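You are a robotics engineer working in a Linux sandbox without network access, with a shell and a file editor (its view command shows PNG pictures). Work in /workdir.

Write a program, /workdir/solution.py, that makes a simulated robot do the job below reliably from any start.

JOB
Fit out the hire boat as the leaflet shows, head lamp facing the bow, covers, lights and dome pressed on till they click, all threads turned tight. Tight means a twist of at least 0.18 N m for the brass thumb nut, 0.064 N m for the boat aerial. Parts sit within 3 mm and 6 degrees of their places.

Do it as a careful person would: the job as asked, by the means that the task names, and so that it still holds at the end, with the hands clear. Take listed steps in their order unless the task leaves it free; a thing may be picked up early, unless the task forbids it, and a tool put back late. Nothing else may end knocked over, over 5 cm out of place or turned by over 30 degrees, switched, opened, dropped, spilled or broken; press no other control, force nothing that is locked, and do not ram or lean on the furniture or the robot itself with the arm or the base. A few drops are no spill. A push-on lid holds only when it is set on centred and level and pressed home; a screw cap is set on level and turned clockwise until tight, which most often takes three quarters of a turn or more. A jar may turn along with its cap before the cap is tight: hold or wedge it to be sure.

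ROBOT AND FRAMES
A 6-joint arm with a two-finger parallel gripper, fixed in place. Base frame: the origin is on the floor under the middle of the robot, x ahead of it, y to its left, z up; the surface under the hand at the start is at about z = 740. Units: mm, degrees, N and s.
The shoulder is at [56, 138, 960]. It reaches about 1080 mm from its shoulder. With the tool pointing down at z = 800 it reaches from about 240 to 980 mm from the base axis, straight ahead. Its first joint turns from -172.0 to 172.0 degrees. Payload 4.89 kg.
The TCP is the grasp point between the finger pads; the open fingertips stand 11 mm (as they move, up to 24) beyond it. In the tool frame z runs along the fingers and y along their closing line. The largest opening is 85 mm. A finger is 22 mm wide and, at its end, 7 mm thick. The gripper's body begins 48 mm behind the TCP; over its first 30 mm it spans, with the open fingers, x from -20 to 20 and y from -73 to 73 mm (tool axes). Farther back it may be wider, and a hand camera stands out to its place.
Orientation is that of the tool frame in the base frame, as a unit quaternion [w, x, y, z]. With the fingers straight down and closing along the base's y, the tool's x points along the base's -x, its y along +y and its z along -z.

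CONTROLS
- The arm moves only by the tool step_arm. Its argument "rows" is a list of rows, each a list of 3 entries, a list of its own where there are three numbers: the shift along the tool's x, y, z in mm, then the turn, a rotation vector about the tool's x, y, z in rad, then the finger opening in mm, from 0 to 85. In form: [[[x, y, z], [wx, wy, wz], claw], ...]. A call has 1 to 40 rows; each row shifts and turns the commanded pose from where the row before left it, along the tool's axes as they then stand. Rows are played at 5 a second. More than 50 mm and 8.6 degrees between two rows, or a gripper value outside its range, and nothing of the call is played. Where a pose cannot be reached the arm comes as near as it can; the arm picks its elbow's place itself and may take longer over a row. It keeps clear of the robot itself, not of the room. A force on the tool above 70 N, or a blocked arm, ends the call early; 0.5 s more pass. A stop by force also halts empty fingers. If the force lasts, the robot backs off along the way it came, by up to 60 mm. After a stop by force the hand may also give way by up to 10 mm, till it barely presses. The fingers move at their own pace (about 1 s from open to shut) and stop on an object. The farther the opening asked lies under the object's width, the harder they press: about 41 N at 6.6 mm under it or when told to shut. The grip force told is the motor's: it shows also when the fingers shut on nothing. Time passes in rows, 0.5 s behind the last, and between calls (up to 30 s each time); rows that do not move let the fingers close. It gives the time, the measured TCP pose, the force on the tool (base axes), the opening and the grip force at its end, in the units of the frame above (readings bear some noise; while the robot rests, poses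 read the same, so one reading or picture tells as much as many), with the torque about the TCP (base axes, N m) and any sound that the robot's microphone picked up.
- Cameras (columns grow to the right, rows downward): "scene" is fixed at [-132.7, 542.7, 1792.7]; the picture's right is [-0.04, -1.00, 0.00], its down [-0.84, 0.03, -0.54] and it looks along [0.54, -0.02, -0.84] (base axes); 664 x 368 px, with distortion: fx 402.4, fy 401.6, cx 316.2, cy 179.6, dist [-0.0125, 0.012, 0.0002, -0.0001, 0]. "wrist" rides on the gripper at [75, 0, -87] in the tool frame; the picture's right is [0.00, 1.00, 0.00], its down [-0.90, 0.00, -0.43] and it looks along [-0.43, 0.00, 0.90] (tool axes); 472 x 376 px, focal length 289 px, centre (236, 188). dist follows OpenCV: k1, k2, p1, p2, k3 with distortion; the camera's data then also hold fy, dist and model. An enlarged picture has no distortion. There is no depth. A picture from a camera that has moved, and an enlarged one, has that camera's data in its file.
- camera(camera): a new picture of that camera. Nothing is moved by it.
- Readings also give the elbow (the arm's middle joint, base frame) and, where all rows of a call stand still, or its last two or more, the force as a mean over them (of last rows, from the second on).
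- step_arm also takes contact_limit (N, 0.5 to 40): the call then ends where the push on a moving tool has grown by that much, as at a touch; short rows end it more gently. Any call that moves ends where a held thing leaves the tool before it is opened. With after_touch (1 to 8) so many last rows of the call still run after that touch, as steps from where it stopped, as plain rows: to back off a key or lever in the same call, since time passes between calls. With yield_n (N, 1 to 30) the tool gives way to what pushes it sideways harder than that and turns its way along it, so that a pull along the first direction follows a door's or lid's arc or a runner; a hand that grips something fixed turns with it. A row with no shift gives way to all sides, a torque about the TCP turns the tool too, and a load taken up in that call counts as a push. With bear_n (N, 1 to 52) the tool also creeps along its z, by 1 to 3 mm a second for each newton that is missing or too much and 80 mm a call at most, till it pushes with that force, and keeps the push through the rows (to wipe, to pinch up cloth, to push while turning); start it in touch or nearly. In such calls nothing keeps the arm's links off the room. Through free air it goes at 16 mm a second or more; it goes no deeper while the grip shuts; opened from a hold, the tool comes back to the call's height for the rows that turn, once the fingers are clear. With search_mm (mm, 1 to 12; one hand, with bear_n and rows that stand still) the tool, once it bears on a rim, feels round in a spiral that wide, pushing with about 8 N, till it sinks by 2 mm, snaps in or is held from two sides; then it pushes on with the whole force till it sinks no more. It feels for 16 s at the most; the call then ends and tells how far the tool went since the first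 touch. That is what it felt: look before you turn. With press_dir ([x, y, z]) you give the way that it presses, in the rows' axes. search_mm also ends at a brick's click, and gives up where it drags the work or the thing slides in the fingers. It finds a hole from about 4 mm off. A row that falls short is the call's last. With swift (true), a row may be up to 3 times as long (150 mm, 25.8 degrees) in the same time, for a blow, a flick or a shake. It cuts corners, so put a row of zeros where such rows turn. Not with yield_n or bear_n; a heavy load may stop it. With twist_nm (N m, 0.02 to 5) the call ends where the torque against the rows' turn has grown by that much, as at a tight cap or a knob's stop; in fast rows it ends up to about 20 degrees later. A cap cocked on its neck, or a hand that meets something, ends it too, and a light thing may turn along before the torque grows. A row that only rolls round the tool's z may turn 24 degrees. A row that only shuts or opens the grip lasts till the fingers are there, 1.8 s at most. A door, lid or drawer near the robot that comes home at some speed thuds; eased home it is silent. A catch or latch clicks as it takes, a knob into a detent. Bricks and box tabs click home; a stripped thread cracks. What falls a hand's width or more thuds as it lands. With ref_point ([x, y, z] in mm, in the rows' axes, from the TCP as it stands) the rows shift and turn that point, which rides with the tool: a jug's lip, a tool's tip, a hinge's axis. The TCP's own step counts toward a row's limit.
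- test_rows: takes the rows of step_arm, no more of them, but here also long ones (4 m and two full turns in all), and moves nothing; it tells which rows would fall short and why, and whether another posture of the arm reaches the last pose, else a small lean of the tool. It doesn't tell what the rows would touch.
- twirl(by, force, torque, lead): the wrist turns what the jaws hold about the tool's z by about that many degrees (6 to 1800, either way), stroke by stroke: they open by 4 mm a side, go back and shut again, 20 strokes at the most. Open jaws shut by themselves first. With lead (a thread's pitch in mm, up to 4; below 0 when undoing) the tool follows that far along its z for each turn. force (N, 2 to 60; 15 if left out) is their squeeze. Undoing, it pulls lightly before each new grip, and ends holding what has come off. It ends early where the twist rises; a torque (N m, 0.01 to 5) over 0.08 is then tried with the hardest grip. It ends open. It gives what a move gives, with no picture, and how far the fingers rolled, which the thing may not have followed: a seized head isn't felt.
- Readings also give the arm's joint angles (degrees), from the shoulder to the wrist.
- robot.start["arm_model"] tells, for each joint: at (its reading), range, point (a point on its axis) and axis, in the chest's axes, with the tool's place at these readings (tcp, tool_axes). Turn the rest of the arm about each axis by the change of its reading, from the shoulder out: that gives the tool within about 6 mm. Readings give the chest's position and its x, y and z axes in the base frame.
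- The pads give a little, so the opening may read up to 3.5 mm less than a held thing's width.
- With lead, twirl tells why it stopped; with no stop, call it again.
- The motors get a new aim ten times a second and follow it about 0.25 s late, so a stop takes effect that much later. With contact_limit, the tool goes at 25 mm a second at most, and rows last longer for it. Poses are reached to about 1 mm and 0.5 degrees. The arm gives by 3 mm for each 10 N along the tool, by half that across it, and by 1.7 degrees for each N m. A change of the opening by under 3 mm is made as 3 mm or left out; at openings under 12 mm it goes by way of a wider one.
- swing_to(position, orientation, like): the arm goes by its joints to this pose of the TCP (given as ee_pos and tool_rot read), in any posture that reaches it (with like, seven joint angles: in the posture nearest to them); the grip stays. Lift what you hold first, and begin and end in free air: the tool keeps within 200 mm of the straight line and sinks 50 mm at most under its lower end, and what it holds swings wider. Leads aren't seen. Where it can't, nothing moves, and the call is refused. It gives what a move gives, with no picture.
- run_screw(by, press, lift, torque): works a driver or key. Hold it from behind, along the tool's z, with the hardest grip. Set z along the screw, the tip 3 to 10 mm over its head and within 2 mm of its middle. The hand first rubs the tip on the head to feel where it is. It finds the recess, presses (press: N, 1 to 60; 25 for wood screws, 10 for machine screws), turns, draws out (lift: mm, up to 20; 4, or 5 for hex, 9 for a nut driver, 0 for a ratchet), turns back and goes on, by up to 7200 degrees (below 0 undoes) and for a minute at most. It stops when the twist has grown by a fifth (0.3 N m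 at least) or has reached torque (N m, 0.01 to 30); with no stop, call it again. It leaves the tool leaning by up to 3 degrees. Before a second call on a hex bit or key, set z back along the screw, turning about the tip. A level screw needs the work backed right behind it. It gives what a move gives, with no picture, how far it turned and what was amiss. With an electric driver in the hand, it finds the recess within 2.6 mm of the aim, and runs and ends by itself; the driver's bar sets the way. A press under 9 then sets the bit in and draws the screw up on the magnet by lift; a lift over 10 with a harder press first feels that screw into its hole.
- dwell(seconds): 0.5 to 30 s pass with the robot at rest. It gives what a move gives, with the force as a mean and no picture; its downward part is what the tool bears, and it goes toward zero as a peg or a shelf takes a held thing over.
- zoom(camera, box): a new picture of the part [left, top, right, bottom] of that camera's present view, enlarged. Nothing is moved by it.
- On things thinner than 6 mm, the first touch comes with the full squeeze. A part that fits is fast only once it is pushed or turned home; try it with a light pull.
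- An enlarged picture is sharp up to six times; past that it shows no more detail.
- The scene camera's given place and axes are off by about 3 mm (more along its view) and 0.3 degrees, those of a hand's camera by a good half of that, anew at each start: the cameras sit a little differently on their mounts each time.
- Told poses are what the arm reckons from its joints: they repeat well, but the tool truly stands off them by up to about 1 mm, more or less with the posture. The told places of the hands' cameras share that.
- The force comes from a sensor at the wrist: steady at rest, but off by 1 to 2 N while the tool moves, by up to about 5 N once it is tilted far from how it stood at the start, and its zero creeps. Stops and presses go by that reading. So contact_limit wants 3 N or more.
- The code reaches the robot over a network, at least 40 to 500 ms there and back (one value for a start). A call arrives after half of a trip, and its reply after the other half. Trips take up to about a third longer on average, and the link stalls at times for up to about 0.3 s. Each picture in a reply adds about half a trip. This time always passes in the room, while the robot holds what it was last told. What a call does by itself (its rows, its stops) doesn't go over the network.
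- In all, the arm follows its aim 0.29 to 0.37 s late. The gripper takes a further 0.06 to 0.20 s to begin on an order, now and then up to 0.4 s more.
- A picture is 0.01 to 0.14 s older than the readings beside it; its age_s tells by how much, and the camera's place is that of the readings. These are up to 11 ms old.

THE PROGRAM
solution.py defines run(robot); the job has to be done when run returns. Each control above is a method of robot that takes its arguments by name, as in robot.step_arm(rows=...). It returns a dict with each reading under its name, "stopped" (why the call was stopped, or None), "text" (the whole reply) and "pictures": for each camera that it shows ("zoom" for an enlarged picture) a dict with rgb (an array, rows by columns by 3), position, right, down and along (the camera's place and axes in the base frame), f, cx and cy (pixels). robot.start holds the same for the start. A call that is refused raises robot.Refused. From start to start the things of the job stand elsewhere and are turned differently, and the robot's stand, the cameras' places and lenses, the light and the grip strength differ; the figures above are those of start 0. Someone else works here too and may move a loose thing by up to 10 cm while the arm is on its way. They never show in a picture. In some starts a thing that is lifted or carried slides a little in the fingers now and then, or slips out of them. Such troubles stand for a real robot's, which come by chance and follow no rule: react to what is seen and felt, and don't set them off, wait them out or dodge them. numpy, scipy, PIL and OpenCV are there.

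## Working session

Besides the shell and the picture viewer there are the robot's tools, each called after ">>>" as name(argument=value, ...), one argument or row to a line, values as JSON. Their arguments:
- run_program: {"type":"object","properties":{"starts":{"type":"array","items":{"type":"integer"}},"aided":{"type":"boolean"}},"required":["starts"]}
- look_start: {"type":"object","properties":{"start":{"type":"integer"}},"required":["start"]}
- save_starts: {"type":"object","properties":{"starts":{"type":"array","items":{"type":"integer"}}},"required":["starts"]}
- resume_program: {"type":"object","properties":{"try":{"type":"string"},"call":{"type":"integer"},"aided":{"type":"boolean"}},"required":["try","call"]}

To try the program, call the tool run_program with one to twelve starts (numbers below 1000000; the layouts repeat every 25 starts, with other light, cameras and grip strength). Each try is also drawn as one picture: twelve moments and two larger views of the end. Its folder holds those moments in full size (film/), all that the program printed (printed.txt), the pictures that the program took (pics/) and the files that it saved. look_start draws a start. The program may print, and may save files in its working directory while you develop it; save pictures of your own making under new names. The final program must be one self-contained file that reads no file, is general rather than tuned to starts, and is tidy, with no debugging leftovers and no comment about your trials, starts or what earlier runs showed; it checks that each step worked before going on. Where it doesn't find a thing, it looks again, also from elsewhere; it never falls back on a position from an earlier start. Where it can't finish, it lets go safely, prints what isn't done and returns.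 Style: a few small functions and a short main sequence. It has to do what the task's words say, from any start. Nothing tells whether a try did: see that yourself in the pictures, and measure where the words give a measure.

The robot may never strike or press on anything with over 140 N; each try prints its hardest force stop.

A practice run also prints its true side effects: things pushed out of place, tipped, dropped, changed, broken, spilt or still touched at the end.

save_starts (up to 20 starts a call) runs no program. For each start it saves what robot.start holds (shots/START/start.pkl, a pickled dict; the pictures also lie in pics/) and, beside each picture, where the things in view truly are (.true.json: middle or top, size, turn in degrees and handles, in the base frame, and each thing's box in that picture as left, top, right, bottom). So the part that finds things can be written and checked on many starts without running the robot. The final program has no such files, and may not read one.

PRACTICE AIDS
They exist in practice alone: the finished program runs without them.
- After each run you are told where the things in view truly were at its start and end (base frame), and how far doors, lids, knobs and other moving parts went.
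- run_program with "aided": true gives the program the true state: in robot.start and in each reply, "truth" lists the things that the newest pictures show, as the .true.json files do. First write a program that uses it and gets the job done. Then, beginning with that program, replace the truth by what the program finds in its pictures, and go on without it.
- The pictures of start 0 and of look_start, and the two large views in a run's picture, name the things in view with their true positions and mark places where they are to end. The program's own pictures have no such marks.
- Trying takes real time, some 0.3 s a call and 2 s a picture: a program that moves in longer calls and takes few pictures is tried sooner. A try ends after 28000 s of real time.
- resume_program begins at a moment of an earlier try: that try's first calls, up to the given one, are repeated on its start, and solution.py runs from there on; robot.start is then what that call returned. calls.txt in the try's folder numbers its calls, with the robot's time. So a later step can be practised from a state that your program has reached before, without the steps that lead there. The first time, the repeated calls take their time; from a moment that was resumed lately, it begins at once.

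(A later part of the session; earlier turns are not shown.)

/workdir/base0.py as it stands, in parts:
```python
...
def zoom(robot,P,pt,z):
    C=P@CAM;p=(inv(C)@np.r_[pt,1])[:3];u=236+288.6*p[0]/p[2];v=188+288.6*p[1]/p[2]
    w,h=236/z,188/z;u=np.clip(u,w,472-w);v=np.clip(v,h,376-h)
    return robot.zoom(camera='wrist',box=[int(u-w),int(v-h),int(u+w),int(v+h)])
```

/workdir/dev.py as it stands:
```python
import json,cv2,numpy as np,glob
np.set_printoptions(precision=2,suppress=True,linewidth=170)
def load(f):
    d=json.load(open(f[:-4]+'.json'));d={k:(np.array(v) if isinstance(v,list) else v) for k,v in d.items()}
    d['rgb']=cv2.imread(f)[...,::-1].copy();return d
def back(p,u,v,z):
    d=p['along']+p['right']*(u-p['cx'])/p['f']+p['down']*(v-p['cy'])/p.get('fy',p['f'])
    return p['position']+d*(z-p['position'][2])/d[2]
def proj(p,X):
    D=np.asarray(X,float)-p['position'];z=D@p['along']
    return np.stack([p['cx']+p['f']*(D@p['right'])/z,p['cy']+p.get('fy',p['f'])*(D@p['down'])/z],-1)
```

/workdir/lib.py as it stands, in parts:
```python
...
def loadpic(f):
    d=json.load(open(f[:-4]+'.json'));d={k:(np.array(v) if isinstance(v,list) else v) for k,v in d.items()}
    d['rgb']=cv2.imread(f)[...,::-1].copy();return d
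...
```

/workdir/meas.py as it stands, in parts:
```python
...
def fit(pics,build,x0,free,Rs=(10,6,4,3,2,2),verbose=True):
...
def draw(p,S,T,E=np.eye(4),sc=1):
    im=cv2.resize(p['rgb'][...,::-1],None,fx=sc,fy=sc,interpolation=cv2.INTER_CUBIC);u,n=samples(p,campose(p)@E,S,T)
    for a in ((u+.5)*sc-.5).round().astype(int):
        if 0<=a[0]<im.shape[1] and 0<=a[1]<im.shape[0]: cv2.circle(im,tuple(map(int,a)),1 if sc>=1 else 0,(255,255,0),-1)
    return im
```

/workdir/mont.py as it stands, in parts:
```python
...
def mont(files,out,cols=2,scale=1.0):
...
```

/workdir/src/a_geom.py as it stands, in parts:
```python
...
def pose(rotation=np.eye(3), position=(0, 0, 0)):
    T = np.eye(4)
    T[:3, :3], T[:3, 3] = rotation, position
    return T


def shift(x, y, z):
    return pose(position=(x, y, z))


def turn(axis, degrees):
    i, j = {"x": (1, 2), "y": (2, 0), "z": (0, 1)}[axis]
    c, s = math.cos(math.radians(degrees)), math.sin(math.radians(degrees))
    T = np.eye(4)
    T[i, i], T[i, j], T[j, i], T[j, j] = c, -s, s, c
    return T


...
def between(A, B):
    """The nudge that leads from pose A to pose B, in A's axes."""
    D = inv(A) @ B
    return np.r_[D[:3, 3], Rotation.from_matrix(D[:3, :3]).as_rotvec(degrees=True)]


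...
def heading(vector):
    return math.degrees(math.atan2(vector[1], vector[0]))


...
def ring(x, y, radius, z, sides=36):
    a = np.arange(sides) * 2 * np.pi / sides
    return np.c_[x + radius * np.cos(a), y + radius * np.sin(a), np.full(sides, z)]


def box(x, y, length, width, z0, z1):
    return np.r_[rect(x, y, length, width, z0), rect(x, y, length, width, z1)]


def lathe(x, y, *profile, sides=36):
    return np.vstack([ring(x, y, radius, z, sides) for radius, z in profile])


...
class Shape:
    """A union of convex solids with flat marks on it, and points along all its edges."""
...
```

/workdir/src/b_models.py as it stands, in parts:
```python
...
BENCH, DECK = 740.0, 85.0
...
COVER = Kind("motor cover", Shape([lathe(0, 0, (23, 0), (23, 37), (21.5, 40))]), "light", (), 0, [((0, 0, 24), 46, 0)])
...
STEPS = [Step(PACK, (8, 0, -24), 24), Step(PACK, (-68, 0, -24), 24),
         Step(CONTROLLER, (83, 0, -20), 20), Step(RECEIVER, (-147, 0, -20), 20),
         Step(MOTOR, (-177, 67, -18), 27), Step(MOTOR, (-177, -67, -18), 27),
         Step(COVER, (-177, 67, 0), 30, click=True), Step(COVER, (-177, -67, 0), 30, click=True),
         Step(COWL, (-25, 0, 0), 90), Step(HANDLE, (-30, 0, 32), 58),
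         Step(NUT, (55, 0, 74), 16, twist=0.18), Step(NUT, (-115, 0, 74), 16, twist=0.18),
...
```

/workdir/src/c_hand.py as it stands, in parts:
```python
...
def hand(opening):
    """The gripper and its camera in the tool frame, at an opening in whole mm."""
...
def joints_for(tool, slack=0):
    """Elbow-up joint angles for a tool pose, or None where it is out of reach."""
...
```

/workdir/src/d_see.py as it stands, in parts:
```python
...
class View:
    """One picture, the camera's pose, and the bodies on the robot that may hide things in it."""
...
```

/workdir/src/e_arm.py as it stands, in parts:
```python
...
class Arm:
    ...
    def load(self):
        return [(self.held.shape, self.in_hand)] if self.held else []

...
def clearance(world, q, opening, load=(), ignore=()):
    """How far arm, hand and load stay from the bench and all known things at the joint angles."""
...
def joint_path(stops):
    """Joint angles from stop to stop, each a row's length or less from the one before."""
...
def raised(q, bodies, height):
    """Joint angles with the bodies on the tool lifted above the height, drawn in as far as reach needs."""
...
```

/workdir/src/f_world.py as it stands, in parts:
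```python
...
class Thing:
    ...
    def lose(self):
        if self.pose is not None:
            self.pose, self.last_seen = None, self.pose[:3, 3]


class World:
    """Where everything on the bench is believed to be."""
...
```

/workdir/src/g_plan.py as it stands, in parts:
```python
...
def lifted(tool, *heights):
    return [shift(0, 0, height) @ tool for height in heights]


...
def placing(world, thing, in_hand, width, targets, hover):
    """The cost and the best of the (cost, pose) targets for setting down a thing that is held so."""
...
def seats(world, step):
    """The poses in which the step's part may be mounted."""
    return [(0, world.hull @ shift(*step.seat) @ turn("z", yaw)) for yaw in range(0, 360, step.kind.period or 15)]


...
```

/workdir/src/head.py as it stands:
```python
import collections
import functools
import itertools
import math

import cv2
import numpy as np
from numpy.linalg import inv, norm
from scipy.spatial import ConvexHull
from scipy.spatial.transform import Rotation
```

```bash
cd /workdir && ls runs runs/009_start0 runs/009_start0/ov && grep -v "dwell" runs/009_start0/log.txt | cut -c1-220 | tail -40; cat mont.py; ls start0/pics pics | head -30
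```

```text
runs:
002_start1
003_start0
004_start0
005_start0
006_start0
007_start1
007_start3
008_start0
008_start10
008_start11
008_start2
008_start4
008_start5
008_start6
008_start7
008_start8
008_start9
009_start0

runs/009_start0:
calls.txt
ck
film
film.png
log.txt
ov
pics
printed.txt
solution.py

runs/009_start0/ov:
0034_see.png
0041_hand.png
0044_hand.png
0045_hull.png
0048_hand.png
0049_hull.png
0058_see.png
0065_hand.png
0068_hand.png
0069_hull.png
0072_hand.png
0073_hull.png
0076_hand.png
0077_hull.png
0086_see.png
0093_hand.png
0096_hand.png
0097_hull.png
0100_hand.png
0101_hull.png
0104_hand.png
0105_hull.png
0108_hand.png
0109_hull.png
0118_see.png
0125_hand.png
0128_hand.png
0129_hull.png
0132_hand.png
0133_hull.png
0142_see.png
0149_hand.png
0152_hand.png
0153_hull.png
0156_hand.png
0157_hull.png
0166_see.png
0173_hand.png
0176_hand.png
0177_hull.png
0180_hand.png
0181_hull.png
0190_see.png
0197_hand.png
[176]   gauge [-0.2 -0.1 -0.3  0.2  0.2 -0. ] sup 0.86 w 27.6
[177]   hull [-0.   0.3 -0.6  0.  -0.  -0.1] sup 0.76
[180]   gauge [ 0.1 -0.1  0.1 -0.  -0.   0.1] sup 0.91 w 27.6
[181]   hull [ 0.  -0.1  0.3  0.1  0.   0. ] sup 0.73
[183]     step_arm {'contact_limit': 5} dz=3.2 F [-0.3, -0.1, 0.3] M [0.04, 0.04, -0.02] w 27.6 | stopped in row 18: the force on the tool changed by as much as was asked; the commanded pose now lies on the row's line, a
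[184]     step_arm {} dz=3.3 F [0.6, 0.0, 0.4] M [0.0, 0.07, -0.01] w 36.4 | None | mean force: [0.36, 0.0, 0.47]
[186] == step 6 begins after call 186
[186] motor cover at [254.7 600.  740. ] mount tilt 0 cost 0 skew 0 clock 281.2 real 334
[190]   confirm [-1.2  0.4  0.   0.   0.   0. ] like 0.73
[192]     step_arm {'contact_limit': 5}  F [0.4, -0.1, 0.5] M [0.0, 0.05, 0.0] w 66.4 | None | 
[194]     step_arm {}  F [0.5, -0.2, 0.5] M [0.03, 0.06, -0.02] w 45.6 | None | mean force: [0.28, -0.09, 0.62]
[197]   gauge [ 0.1  1.1 -0.1  2.2 -0.1  0. ] sup 0.90 w 45.6
[197]  !! travel no free way
[197] Traceback (most recent call last):
  File "solution.py", line 1271, in run
    _run(robot)
    ~~~~^^^^^^^
  File "solution.py", line 1198, in run
    do_step(arm, world, step)
    ~~~~~~~^^^^^^^^^^^^^^^^^^
  File "solution.py", line 1277, in do_step
    if STEPS.index(step)<LAST: return _do(arm,world,step)
                                      ~~~^^^^^^^^^^^^^^^^
  File "solution.py", line 1228, in g
    try: r=f(*a,**k)
           ~^^^^^^^^
  File "solution.py", line 1183, in do_step
    elif mount(arm, world, step, grip.width):
         ~~~~~^^^^^^^^^^^^^^^^^^^^^^^^^^^^^^
  File "solution.py", line 1168, in mount
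    travel(arm, world, *lifted(target @ inv(arm.in_hand), step.entry + 25))
    ~~~~~~^^^^^^^^^^^^^^^^^^^^^^^^^^^^^^^^^^^^^^^^^^^^^^^^^^^^^^^^^^^^^^^^^
  File "solution.py", line 1228, in g
    try: r=f(*a,**k)
           ~^^^^^^^^
  File "solution.py", line 692, in travel
    raise Trouble("no free way")
<run_path>.Trouble: no free way

[197] end clock None real 351.2240307331085
import sys,cv2,numpy as np
def mont(files,out,cols=2,scale=1.0):
    ims=[cv2.imread(f) if isinstance(f,str) else f for f in files]
    ims=[cv2.resize(i,None,fx=scale,fy=scale,interpolation=cv2.INTER_CUBIC if scale>1 else cv2.INTER_AREA) for i in ims]
    h=max(i.shape[0] for i in ims);w=max(i.shape[1] for i in ims)
    rows=(len(ims)+cols-1)//cols
    M=np.zeros((rows*h,cols*w,3),np.uint8)
    for k,i in enumerate(ims):
        M[k//cols*h:k//cols*h+i.shape[0],k%cols*w:k%cols*w+i.shape[1]]=i
        if isinstance(files[k],str): cv2.putText(M,files[k].split('/')[-1][:-4],(k%cols*w+2,k//cols*h+12),0,0.4,(0,255,255),1)
    cv2.imwrite(out,M)
if __name__=='__main__':
    mont(sys.argv[4:],sys.argv[1],int(sys.argv[2]),float(sys.argv[3]))
pics:

start0/pics:
000_scene.json
000_scene.png
000_wrist.json
000_wrist.png
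```

View /workdir/start0/pics/000_scene.png

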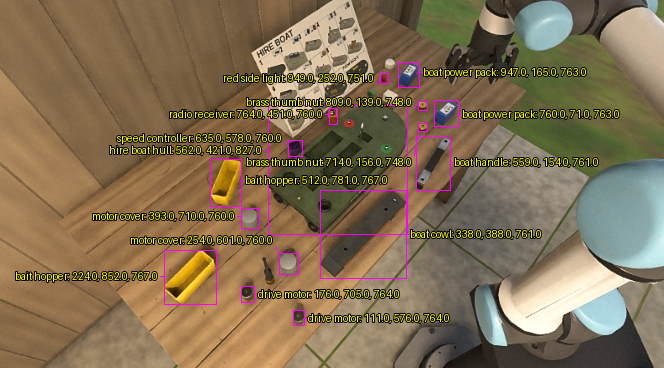

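```bash
cd /workdir && o=runs/009_start0/ov; python3 mont.py tmp/m.png 3 1 $o/0041_hand.png $o/0049_hull.png $o/0093_hand.png $o/0096_hand.png $o/0100_hand.png $o/0104_hand.png $o/0156_hand.png $o/0157_hull.png $o/0197_hand.png
```

```text
(no output)
```

View /workdir/tmp/m.png

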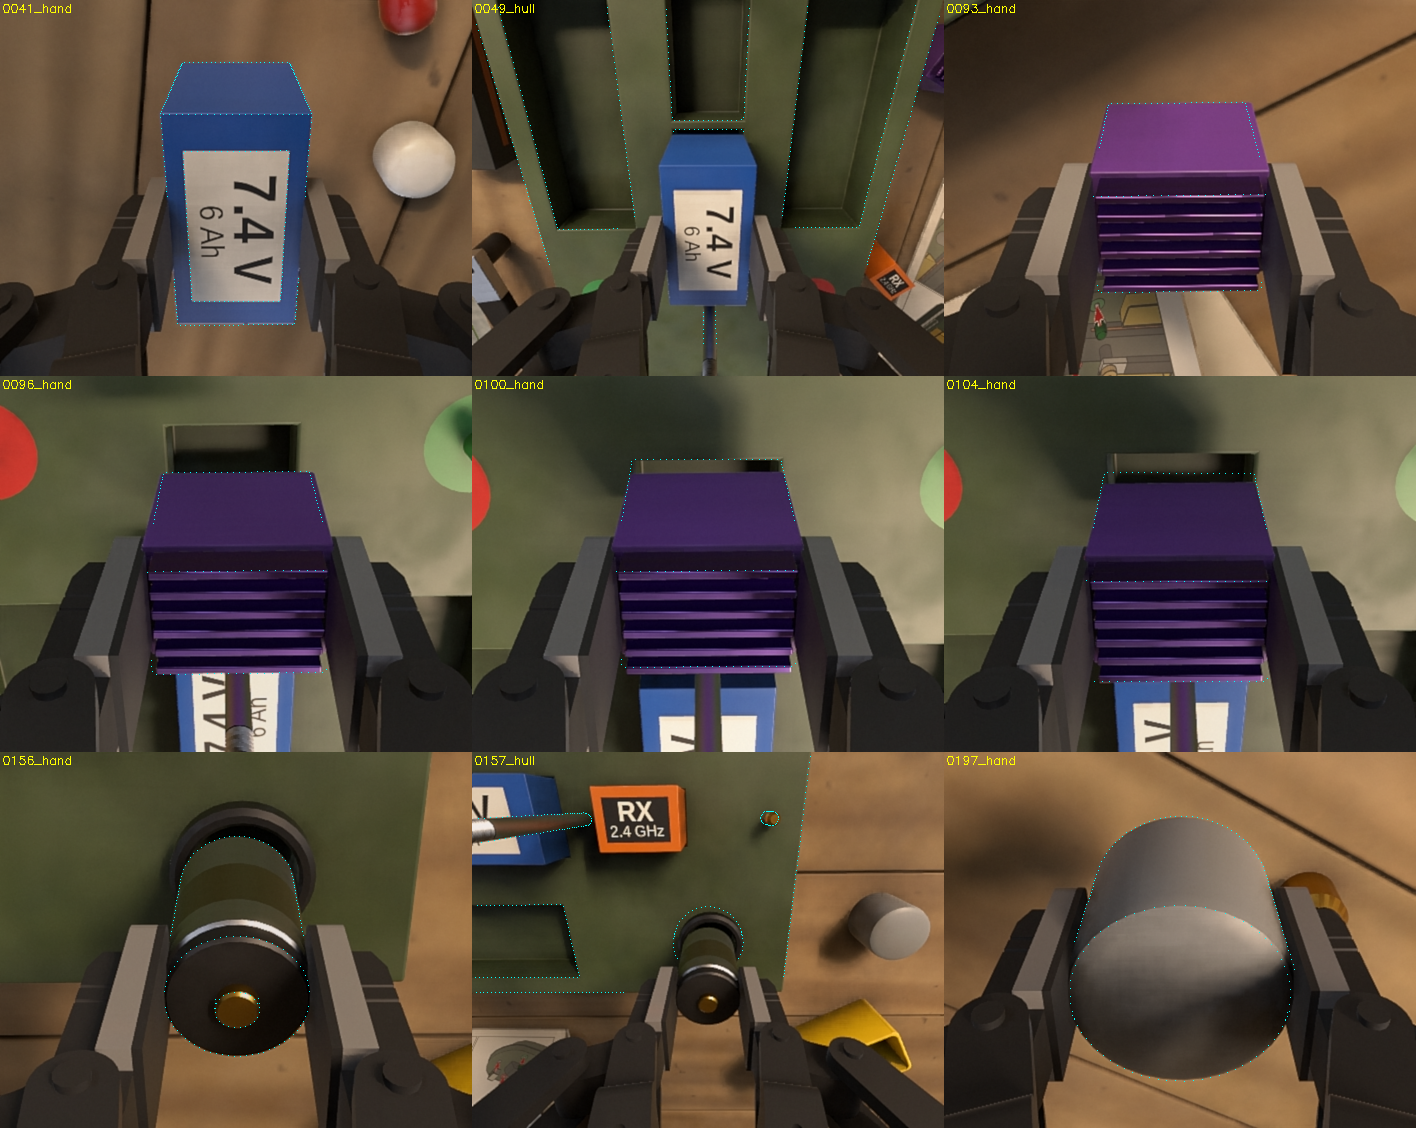

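```bash
cd /workdir && ls runs/009_start0/pics | head -5; ls runs/009_start0/pics/*.png | wc -l; cat meas.py m3.py; grep -v "dwell" runs/009_start0/log.txt | grep -v "mean force" | cut -c1-160 | sed -n 1,200p | grep -n "drive motor" -A14 | head -50
```

```text
000_scene.json
000_scene.png
000_wrist.json
000_wrist.png
002_wrist.json
64
# offline measuring of model dimensions
import os;os.environ["OMP_NUM_THREADS"]=os.environ["OPENBLAS_NUM_THREADS"]="1"
exec(open('/workdir/src/head.py').read()+open('/workdir/src/a_geom.py').read())
from dev import load
from scipy.spatial import cKDTree
np.set_printoptions(precision=2,suppress=True,linewidth=170)
def campose(p): 
    return pose(Rotation.from_matrix(np.array([p['right'],p['down'],p['along']]).T).as_matrix(),p['position'])
def pr(p,C,X):
    Y=moved(inv(C),X);return Y[:,:2]/Y[:,2:]*p['f']+[p['cx']-.5*HALF,p['cy']-.5*HALF]
HALF=1
def samples(p,C,S,T):
    eye=moved(inv(T),C[:3,3]);P,D=S.edges_seen(eye)
    u=pr(p,C,moved(T,P));t=pr(p,C,moved(T,P+.1*D))-u;t/=norm(t,axis=1)[:,None]+1e-12
    return u,np.c_[-t[:,1],t[:,0]]
def found(p,u,n,R):
    if 'g' not in p: p['g']=cv2.GaussianBlur(np.sqrt(p['rgb'].astype(np.float32)+8)*16,(0,0),.7)
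    h,w=p['g'].shape[:2];ok=(u[:,0]>R)&(u[:,0]<w-R)&(u[:,1]>R)&(u[:,1]<h-R);u,n=u[ok],n[ok]
    if not len(u): return u,np.zeros(0)
    s=np.arange(-R-1,R+1.01,.25);q=(u[:,None]+n[:,None]*s[None,:,None]).astype(np.float32)
    pf=cv2.remap(p['g'],q[...,0],q[...,1],cv2.INTER_CUBIC)
    g=norm(pf[:,4:]-pf[:,:-4],axis=2);s=s[2:-2]
    pk=(g[:,1:-1]>=g[:,2:])&(g[:,1:-1]>=g[:,:-2]);g=g[:,1:-1]*pk;s=s[1:-1]
    k=(g*np.exp(-.5*(s/R*1.3)**2)).argmax(1);st=g[np.arange(len(k)),k];ok=st>3
    return (u+n*s[k][:,None])[ok],np.minimum(st[ok]/12,1)
def fit(pics,build,x0,free,Rs=(10,6,4,3,2,2),verbose=True):
    "build(x)->(Shape,T,E); E: camera correction"
    x=dict(x0)
    for R in Rs:
        S,T,E=build(x)
        obs=[found(p,*samples(p,campose(p)@E,S,T),R) for p in pics]
        def res(x,idx=None):
            S,T,E=build(x);out=[]
            for p,(q,w) in zip(pics,obs):
                if not len(q): continue
                u,n=samples(p,campose(p)@E,S,T);i=cKDTree(u).query(q)[1]
                out.append(np.c_[(q-u[i]),n[i]])
            return np.vstack(out)
        a=res(x);n0=a[:,2:];r=(a[:,:2]*n0).sum(1);w0=np.concatenate([w for q,w in obs])
        J=[]
        for k in free:
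            y=dict(x);y[k]+=.05;b=res(y);dot=(b[:,2:]*n0).sum(1)
            j=((b[:,:2]*b[:,2:]).sum(1)*np.sign(dot)-r)/.05;j[(abs(dot)<.95)|(abs(j)>40)]=0;J.append(j)
        J=np.array(J).T;d=np.zeros(len(free))
        for it in range(10):
            w=w0/(1+((r+J@d)/(R/4))**2);Hs=J.T@(J*w[:,None])+np.eye(len(free))*3
            d=-np.linalg.solve(Hs,J.T@(w*r))
        for k,v in zip(free,d): x[k]+=v
    sd=np.sqrt(np.diag(inv(Hs)))
    if verbose: print('n',len(r),'med',np.median(abs(r+J@d)).round(2),' '.join(f'{k}={x[k]:.2f}'+('?' if s>.3 else '') for k,s in zip(free,sd)))
    return x
def draw(p,S,T,E=np.eye(4),sc=1):
    im=cv2.resize(p['rgb'][...,::-1],None,fx=sc,fy=sc,interpolation=cv2.INTER_CUBIC);u,n=samples(p,campose(p)@E,S,T)
    for a in ((u+.5)*sc-.5).round().astype(int):
        if 0<=a[0]<im.shape[1] and 0<=a[1]<im.shape[0]: cv2.circle(im,tuple(map(int,a)),1 if sc>=1 else 0,(255,255,0),-1)
    return im
from meas import *
import pickle,sys
from mont import mont
hx=pickle.load(open('tmp/hull2.pkl','rb'))
# remove the unobservable turn about the tool's z: true yaw about -44.8
CAM=pose(Rotation.from_matrix(np.array([[0,1,0],[-.9028,0,-.4301],[-.4301,0,.9028]]).T).as_matrix(),(75.1,0,-87.9))
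E=nudge([hx[f'e{i}'] for i in range(6)])
P=lambda *n:[load(f'runs/005_start0/pics/{i:03d}_zoom.png') for i in n]
E=inv(CAM)@turn('z',.75)@shift(0,0,-1.5)@CAM@E;print(between(np.eye(4),E))
def L(g,n): return lathe(0,0,*[(getattr(g,f'r{i}'),getattr(g,f'z{i}')) for i in n])
J={
'pack':(P(7,19,31,43),dict(X=760,Y=71,A=134,l=70,w=36,h=46,ll=50,lw=26),lambda g:([box(0,0,g.l,g.w,0,g.h)],[rect(0,0,g.ll,g.lw,g.h)]),'Z l w ll lw',0),
'nut':(P(8,20,32,44),dict(X=714,Y=156,A=0,r=14.8,h=17,ri=3.3),lambda g:([lathe(0,0,(g.r,0),(g.r,g.h))],[ring(0,0,g.ri,g.h)]),'Z r h ri',0),
'red':(P(9,21,33,45),dict(X=936,Y=258,A=-23,r0=11.2,z0=0,r1=11,z1=19,r2=9.5,z2=25,r3=6,z3=29,ri=5,b0=1.5,b1=5.5),lambda g:([L(g,range(4))],[ring(0,0,g.ri,0)[::-1]]),'Z A r0 r1 r2 r3 z3 ri',1),
'lamp':(P(11,23,35,47),dict(X=863,Y=242,A=-135,l=30,w=42,h=30),lambda g:([box(0,0,g.l,g.w,0,g.h)],[]),'A l w h',0),
'dome':(P(24,36,48),dict(X=1029,Y=220,A=0,r0=18,z0=0,r1=18,z1=17,r2=16,z2=23,r3=11,z3=26),lambda g:([L(g,range(4))],[]),'r0 r1 r2 r3 z3',0),
'motor':(P(58,68,78),dict(X=176,Y=705,A=0,r=14,h=40,r2=13,h2=45,r3=4,h3=48),lambda g:([lathe(0,0,(g.r,0),(g.r,g.h)),lathe(0,0,(g.r2,g.h-1),(g.r2,g.h2)),lathe(0,0,(g.r3,g.h),(g.r3,g.h3))],[]),'r h r2 h2 r3 h3',0),
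'cover':(P(59,69,79),dict(X=254,Y=601,A=0,r0=23,z0=0,r1=23,z1=37,r2=21.5,z2=40),lambda g:([L(g,range(3))],[]),'r0 r1 r2 z1 z2',0),
'aerial':(P(58,60,68,69,70,71,78,79,80,81),dict(X=220,Y=651,A=0,r0=12,z0=0,r1=12,z1=17,r2=9,z2=22,r3=8.5,z3=66,r4=3.5,z4=76,r5=3,z5=142,r6=4.5,z6=150),lambda g:([L(g,range(3)),L(g,(2,3,4)),L(g,(4,5)),lathe(0,0,(g.r6,g.z5),(g.r6,g.z6))],[]),'r0 r1 z1 r2 z2 r3 z3 r4 z4 r5 z5 r6 z6',0),
'hopper':(P(61,70,71,80,81),dict(X=224,Y=852,A=-40,l=129,w=49,l0=126,w0=46,h=55,t=2.5),lambda g:([np.r_[rect(0,0,g.l0,g.w0,0),rect(0,0,g.l,g.w,g.h)]],[rect(0,0,g.l-2*g.t,g.w-2*g.t,g.h)]),'A l w l0 w0 h t',0),
'cowl':(P(88,89,99,100),dict(X=338,Y=388,A=133,a=-150,b=150,c=125,w=54,w1=54,h=32,h0=10,s1=85,s2=-85,ri=4.5,px=-127,pr=4.6,ph=42),lambda g:([np.r_[box((g.a+g.b)/2,0,g.b-g.a,g.w,0,g.h0),rect((g.a+g.c)/2,0,g.c-g.a,g.w1,g.h)],lathe(g.px,0,(g.pr,g.h-1),(g.pr,g.ph))],[ring(s,0,g.ri,g.h) for s in (g.s1,g.s2)]),'A a b c w w1 h h0 s1 ri px pr ph',0),
'handle':(P(93,94,103,104),dict(X=559,Y=154,A=144,l=196,w=24,h=42,h0=32,s=85,r=10,ri=4.5,k=50),lambda g:([box(0,0,g.l,g.w,g.h0,g.h)]+[lathe(s,0,(g.r,0),(g.r,g.h0+1)) for s in (g.s,-g.s)],[ring(s,0,g.ri,g.h) for s in (g.s,-g.s)]+[rect(0,0,2*g.k,g.w,g.h)]),'A l w h h0 s r ri k',0),
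}
ims=[]
for name in sys.argv[1:]:
    pics,x,sh,free,lie=J[name];x['Z']=740
    def build(x):
        g=type('o',(),x);T=shift(g.X,g.Y,g.Z)@turn('z',g.A)
        if lie: T=T@shift(0,0,11.3)@turn('y',90)
        return Shape(*sh(g),1),T,E
    x=fit(pics,build,x,['X','Y','A'],(40,30,20,12,8),False)
    print(name,end=' ');x=fit(pics,build,x,['X','Y']+free.split(),(16,12,8,6,4))
    ims+=[draw(p,*build(x)) for p in (pics if len(pics)<5 else pics[-4:-1])][-3:]
mont(ims,'tmp/a.png',6,.7)
49:[138] drive motor at [110.8 575.3 740. ] mount tilt 0 cost 9 skew 0 clock 219.5 real 252
50-[142]   confirm [0.4 0.4 0.  0.  0.  0. ] like 0.63
51-[144]     step_arm {'contact_limit': 5}  F [0.1, 0.2, 0.3] M [-0.04, 0.01, -0.01] w 47.6 | None | 
52-[149]   gauge [ 0.4 -0.  -0.  -0.1 -0.9  0. ] sup 0.90 w 27.6
53-[152]   gauge [-0.1  0.  -0.2  0.   0.3  0. ] sup 0.85 w 27.6
54-[153]   hull [ 0.1 -0.  -0.3  0.1 -0.1 -0. ] sup 0.77
55-[156]   gauge [-0.1 -0.   0.2 -0.   0.1  0.1] sup 0.91 w 27.6
56-[157]   hull [ 0.2 -0.  -0.1 -0.1  0.1  0.1] sup 0.75
57-[159]     step_arm {'contact_limit': 5} dz=22.9 F [1.0, 3.1, -1.2] M [0.19, -0.01, -0.02] w 27.6 | stopped in row 8: the force on the tool changed by as much as
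58-[162] == step 5 begins after call 162
59:[162] drive motor at [175.4 704.3 740. ] mount tilt 0 cost 9 skew 0 clock 249.6 real 291
60-[166]   confirm [-0.4  0.5  0.   0.   0.   0. ] like 0.70
61-[168]     step_arm {'contact_limit': 5}  F [0.2, -0.4, 0.3] M [0.06, 0.02, -0.03] w 48.4 | None | 
62-[173]   gauge [ 0.1 -0.1  0.3  0.8 -0.5  0. ] sup 0.93 w 27.9
63-[176]   gauge [-0.2 -0.1 -0.3  0.2  0.2 -0. ] sup 0.86 w 27.6
64-[177]   hull [-0.   0.3 -0.6  0.  -0.  -0.1] sup 0.76
65-[180]   gauge [ 0.1 -0.1  0.1 -0.  -0.   0.1] sup 0.91 w 27.6
66-[181]   hull [ 0.  -0.1  0.3  0.1  0.   0. ] sup 0.73
67-[183]     step_arm {'contact_limit': 5} dz=3.2 F [-0.3, -0.1, 0.3] M [0.04, 0.04, -0.02] w 27.6 | stopped in row 18: the force on the tool changed by as much as
68-[186] == step 6 begins after call 186
69-[186] motor cover at [254.7 600.  740. ] mount tilt 0 cost 0 skew 0 clock 281.2 real 334
70-[190]   confirm [-1.2  0.4  0.   0.   0.   0. ] like 0.73
71-[192]     step_arm {'contact_limit': 5}  F [0.4, -0.1, 0.5] M [0.0, 0.05, 0.0] w 66.4 | None | 
72-[197]   gauge [ 0.1  1.1 -0.1  2.2 -0.1  0. ] sup 0.90 w 45.6
73-[197]  !! travel no free way
```

```bash
cd /workdir && python3 - <<'P'
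import cv2
o='runs/009_start0/ov/'
a=cv2.imread(o+'0157_hull.png')[120:300,150:330];b=cv2.imread(o+'0181_hull.png');c=cv2.imread(o+'0177_hull.png')
from mont import mont
mont([cv2.resize(a,(472,472),interpolation=cv2.INTER_CUBIC),b,c],'tmp/m.png',3,1)
P
```

```text
(no output)
```

View /workdir/tmp/m.png

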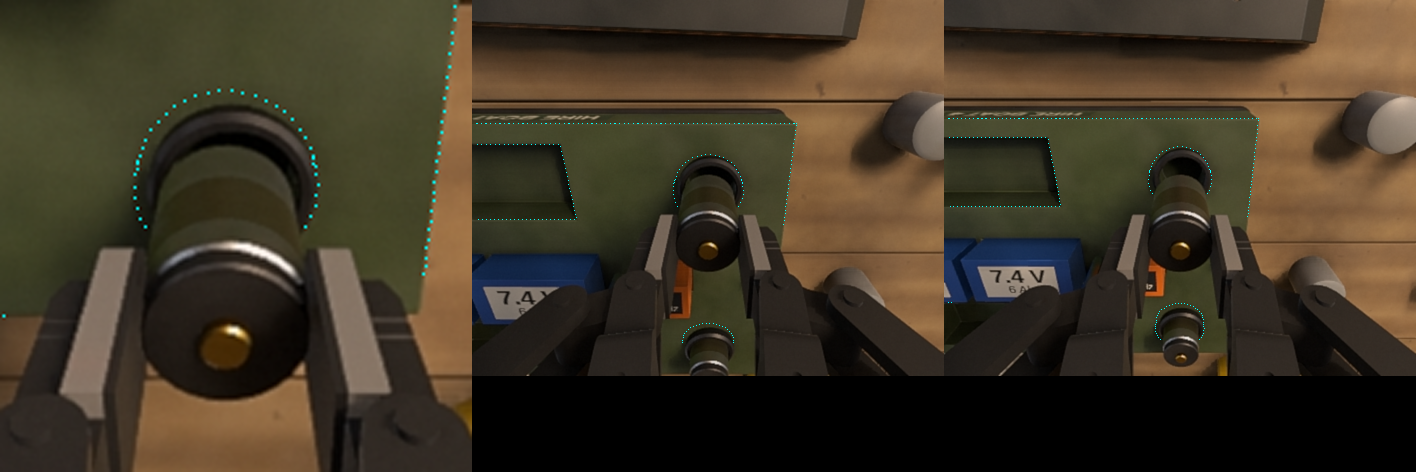

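```bash
cd /workdir && tail -5 runs/009_start0/calls.txt | cut -c1-300; ls runs/009_start0/pics | tail -4; cat > t2.py <<'P'
from lib import *
w=World()
corr,op,w.hull,w.card,w.area,w.ground,P=pickle.load(open('runs/009_start0/ck/6.pkl','rb'))
for t,p in zip(w.things,P): t.pose,t.seat,t.last_seen=p
f=sorted(glob.glob('runs/009_start0/pics/*zoom.png'))[-1]
v=View(loadpic(f),corr)
class A: pass
arm=A();arm.tool=v.tool;arm.joints=joints_for(v.tool,3);arm.width=45.6
t=w.things[6] if norm(w.things[6].pose[:2,3]-(254,600))<10 else w.things[7]
ih=inv(shift(0,0,-60)@v.tool)@t.pose;t.lose()
arm.load=lambda:[(COVER.shape,ih)]
target=placing(w,t,ih,46,seats(w,STEPS[6]),55)[1]
goal=joints_for(lifted(target@inv(ih),55)[0],2);print(arm.joints,goal)
bodies=[(hand(46),np.eye(4)),*arm.load()]
for h in (185,260,340):
    path=joint_path([arm.joints,*(raised(q,bodies,BENCH+h) for q in (arm.joints,goal)),goal])
    print(h,[round(clearance(w,q,45.6,arm.load()),1) for q in [arm.joints]+path])
P
python3 t2.py
```

```text
193 290.5 s step_arm
194 292.9 s step_arm
195 294.9 s step_arm
196 296.0 s dwell
197 296.1 s zoom
218_zoom.json
218_zoom.png
225_zoom.json
225_zoom.png
[ 59.9   30.42  99.56 130.05  90.27 -14.96] [ 43.99  36.64  75.25 111.76  90.22  44.08]
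185 [np.float64(14.4), np.float64(11.0), np.float64(20.0), 25.0, 25.0, 25.0, 25.0, 25.0, 25.0, 25.0, 25.0, 25.0, 25.0, 25.0, 25.0, np.float64(25.0)]
260 [np.float64(14.4), np.float64(8.0), np.float64(13.7), 25.0, 25.0, 25.0, 25.0, 25.0, 25.0, 25.0, 25.0, 25.0, 25.0, 25.0, 25.0, 25.0, 25.0, 25.0, np.float64(25.0)]
340 [np.float64(14.4), np.float64(4.6), np.float64(12.2), 25.0, 25.0, 25.0, 25.0, 25.0, 25.0, 25.0, 25.0, 25.0, 25.0, 25.0, 25.0, 25.0, 25.0, 25.0, 25.0, 25.0, 25.0, 25.0, np.float64(25.0)]
```

```bash
cd /workdir && cat dev.py | head -20; ls runs/009_start0/pics/*zoom.png | xargs -n1 basename | tr '\n' ' '; python3 - <<'P'
import cv2,glob
from mont import mont
fs=sorted(glob.glob('runs/009_start0/pics/*zoom.png'))
mont([fs[9],fs[10]],'tmp/m.png',2,1.6)
P
```

```text
import json,cv2,numpy as np,glob
np.set_printoptions(precision=2,suppress=True,linewidth=170)
def load(f):
    d=json.load(open(f[:-4]+'.json'));d={k:(np.array(v) if isinstance(v,list) else v) for k,v in d.items()}
    d['rgb']=cv2.imread(f)[...,::-1].copy();return d
def back(p,u,v,z):
    d=p['along']+p['right']*(u-p['cx'])/p['f']+p['down']*(v-p['cy'])/p.get('fy',p['f'])
    return p['position']+d*(z-p['position'][2])/d[2]
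def proj(p,X):
    D=np.asarray(X,float)-p['position'];z=D@p['along']
    return np.stack([p['cx']+p['f']*(D@p['right'])/z,p['cy']+p.get('fy',p['f'])*(D@p['down'])/z],-1)
042_zoom.png 051_zoom.png 055_zoom.png 059_zoom.png 071_zoom.png 079_zoom.png 083_zoom.png 087_zoom.png 091_zoom.png 103_zoom.png 111_zoom.png 115_zoom.png 119_zoom.png 123_zoom.png 127_zoom.png 139_zoom.png 147_zoom.png 150_zoom.png 155_zoom.png 166_zoom.png 173_zoom.png 177_zoom.png 181_zoom.png 192_zoom.png 199_zoom.png 203_zoom.png 207_zoom.png 218_zoom.png 225_zoom.png 
```

View /workdir/tmp/m.png

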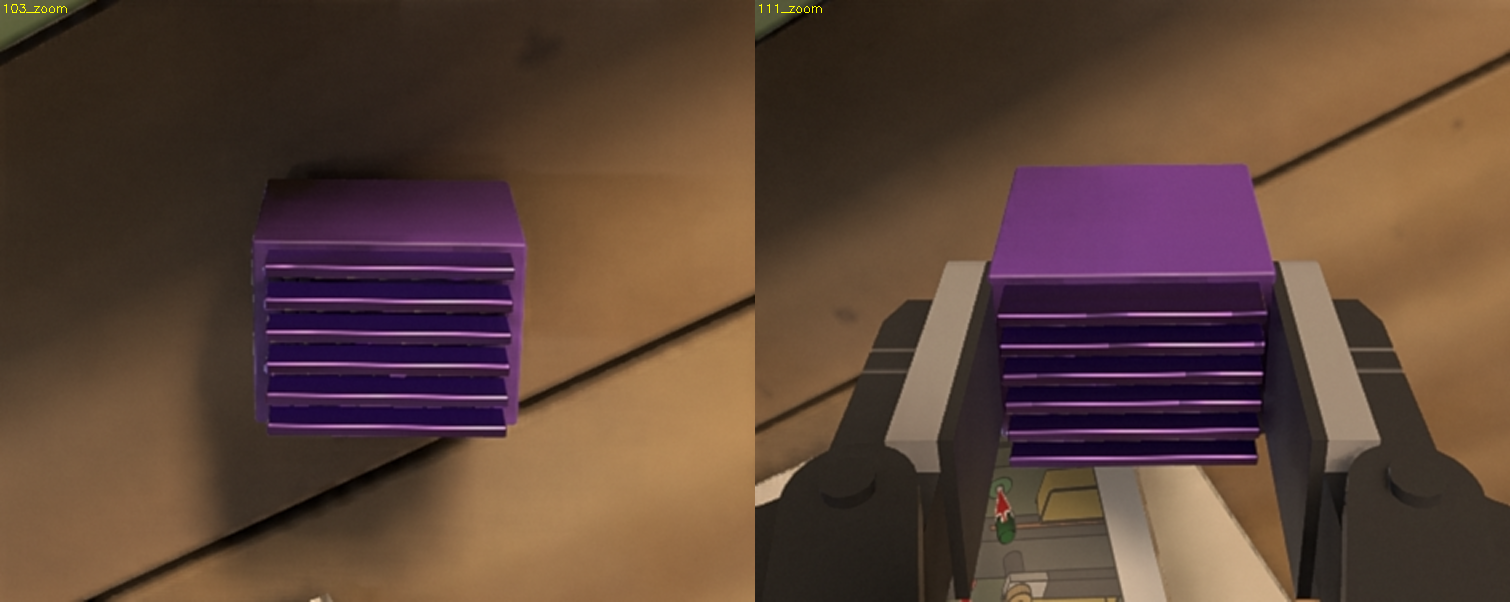

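```bash
cd /workdir && cat > m5.py <<'P'
from meas import *
import pickle,sys
from mont import mont
corr,op,hull,card,area,ground,P=pickle.load(open('runs/009_start0/ck/2.pkl','rb'))
T0=P[2][0];print(T0[:3,3],heading(T0[:,0]),between(np.eye(4),corr))
a=load('runs/009_start0/pics/103_zoom.png');b=load('runs/009_start0/pics/111_zoom.png')
def sh(g): return Shape([box(0,0,g.l,g.w,0,g.h)]+[box((k-2.5)*g.p,0,g.t,g.fl,g.h-1,g.H) for k in range(6)],[],1)
x=dict(X=T0[0,3],Y=T0[1,3],Z=740,A=heading(T0[:,0]),l=26,w=36,h=34,p=4.2,t=1.5,fl=32,H=40)
def build(x):
    g=type('o',(),x);return sh(g),shift(g.X,g.Y,g.Z)@turn('z',g.A),corr
x=fit([a],build,x,['X','Y','A'],(12,8,6))
x=fit([a],build,x,'X Y A h p fl H'.split(),(6,4,3,2))
ims=[draw(a,*build(x),2)]
x['Z']=800
x=fit([b],build,x,['X','Y','Z'],(12,8,6))
x=fit([b],build,x,'X Y Z A h p fl H t'.split(),(6,4,3,2))
ims+=[draw(b,*build(x),2)]
mont(ims,'tmp/m.png',2,.8)
P
python3 m5.py
```

```text
[634.44 577.29 740.  ] 18.44695533315918 [-0.06  0.44  2.41  0.08  0.04  0.01]
n 676 med 1.03 X=634.64 Y=578.34 A=17.39
n 676 med 0.38 X=634.90 Y=578.45 A=17.55 h=33.96 p=4.45 fl=32.00 H=39.56
n 660 med 0.97 X=634.00 Y=578.51 Z=801.13
n 640 med 0.24 X=634.11 Y=578.40 Z=801.46 A=16.12 h=32.73 p=4.42 fl=32.01 H=39.20 t=1.93
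```

View /workdir/tmp/m.png

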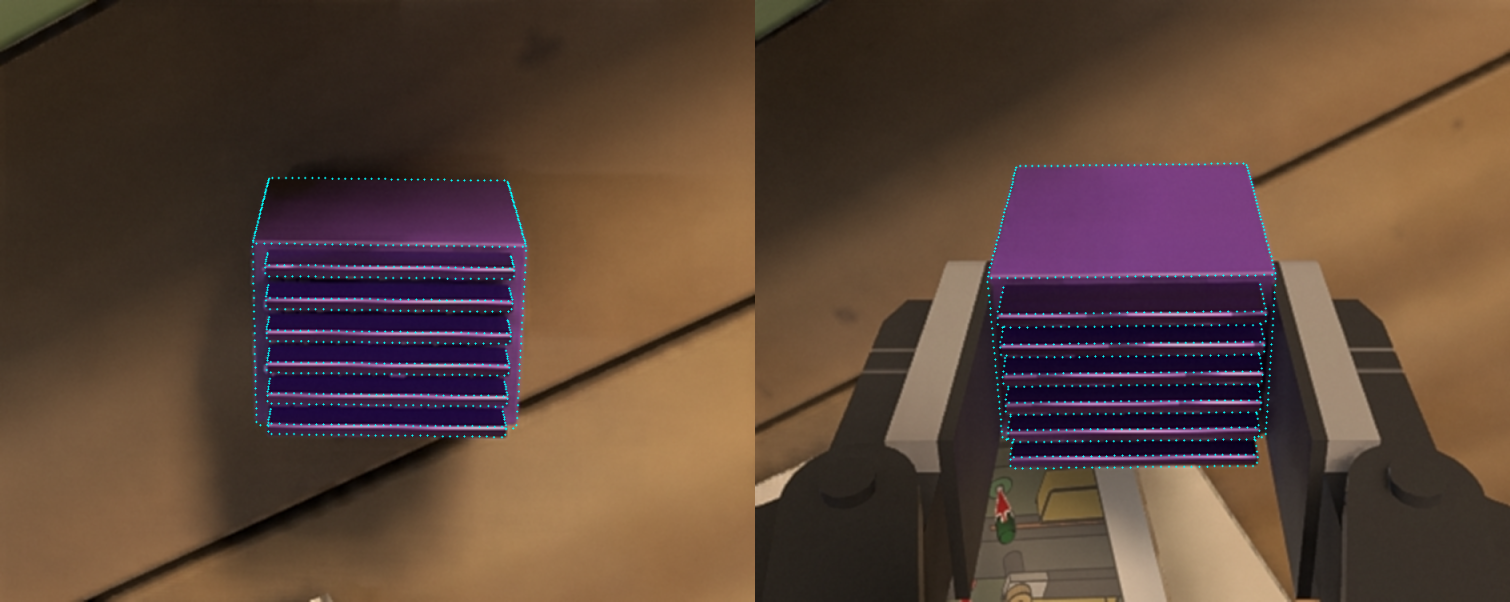

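```bash
cd /workdir && cat > m6.py <<'P'
from meas import *
import pickle,sys
from mont import mont
ims=[]
for ck,f,y in ((5,'181',67),(6,'207',-67)):
    corr,op,hull,card,area,ground,P=pickle.load(open(f'runs/009_start0/ck/{ck}.pkl','rb'))
    a=load(f'runs/009_start0/pics/{f}_zoom.png')
    S=Shape([lathe(-177,y,(20.2,0),(20.2,9))],[ring(-177,y,14.6,9),ring(-177,y,18,0)],3)
    im=draw(a,S,hull,corr,3)[:600,350:1050];ims+=[im,cv2.resize((255*(a['rgb'][...,::-1]/255)**.5).astype(np.uint8),None,fx=3,fy=3,interpolation=cv2.INTER_CUBIC)[:600,350:1050]]
mont(ims,'tmp/m.png',2,.9)
P
python3 m6.py
```

```text
(no output)
```

View /workdir/tmp/m.png

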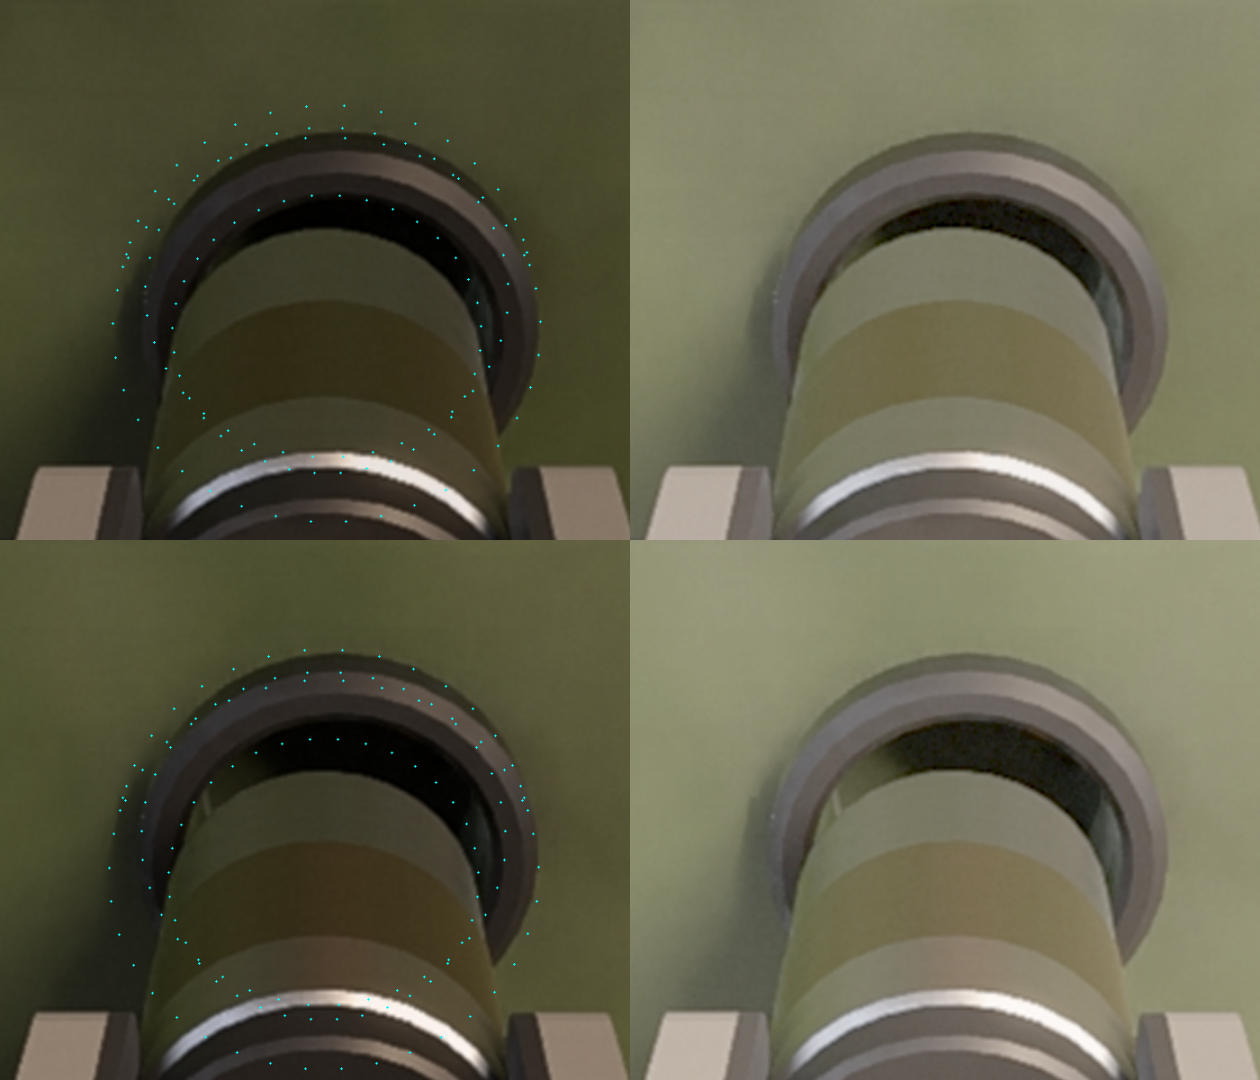

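```bash
cd /workdir && cat > m6.py <<'P'
from meas import *
import meas,pickle,sys
from mont import mont
ims=[]
for ck,f,y in ((5,'181',68),(6,'207',-68)):
    corr,op,hull,card,area,ground,P=pickle.load(open(f'runs/009_start0/ck/{ck}.pkl','rb'))
    a=load(f'runs/009_start0/pics/{f}_zoom.png')
    a['rgb']=(255*(a['rgb']/255)**.6).astype(np.uint8)
    def build(x):
        g=type('o',(),x);return Shape([lathe(g.X,g.Y,(g.r,0),(g.r,g.h-g.c),(g.r-g.c,g.h))],[ring(g.X,g.Y,g.ri,g.h)],1),hull,corr
    s0=meas.samples
    def samples(p,C,S,T):
        u,n=s0(p,C,S,T);d=norm((u-(225,135))/(58,62),axis=1);ok=(d>1)&(u[:,1]<135)&~((u[:,1]>120)&(abs(u[:,0]-225)<62));return u[ok],n[ok]
    meas.samples=samples
    x=fit([a],build,dict(X=-178,Y=y,r=18.8,h=8,c=1.5,ri=15.5),'X Y r'.split(),(4,3,2))
    x=fit([a],build,x,'X Y r ri h'.split(),(3,2,2))
    meas.samples=s0
    ims+=[draw(a,*build(x),3)[:600,350:1050]]
mont(ims,'tmp/m.png',2,.9)
P
python3 m6.py; ls runs/006_start0/pics | wc -l; ls runs/006_start0/pics/*zoom.png | wc -l;  ls runs/004_start0/pics/*zoom.png | wc -l; ls runs/003_start0/pics/*zoom.png | wc -l
```

```text
n 98 med 0.29 X=-178.34 Y=68.30 r=18.88
n 100 med 0.21 X=-178.25 Y=68.58 r=19.10 ri=15.65 h=7.29?
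n 110 med 0.22 X=-178.34 Y=-67.54 r=19.23
n 112 med 0.25 X=-178.32 Y=-67.69 r=19.12 ri=15.51 h=8.56?
122
41
14
7
```

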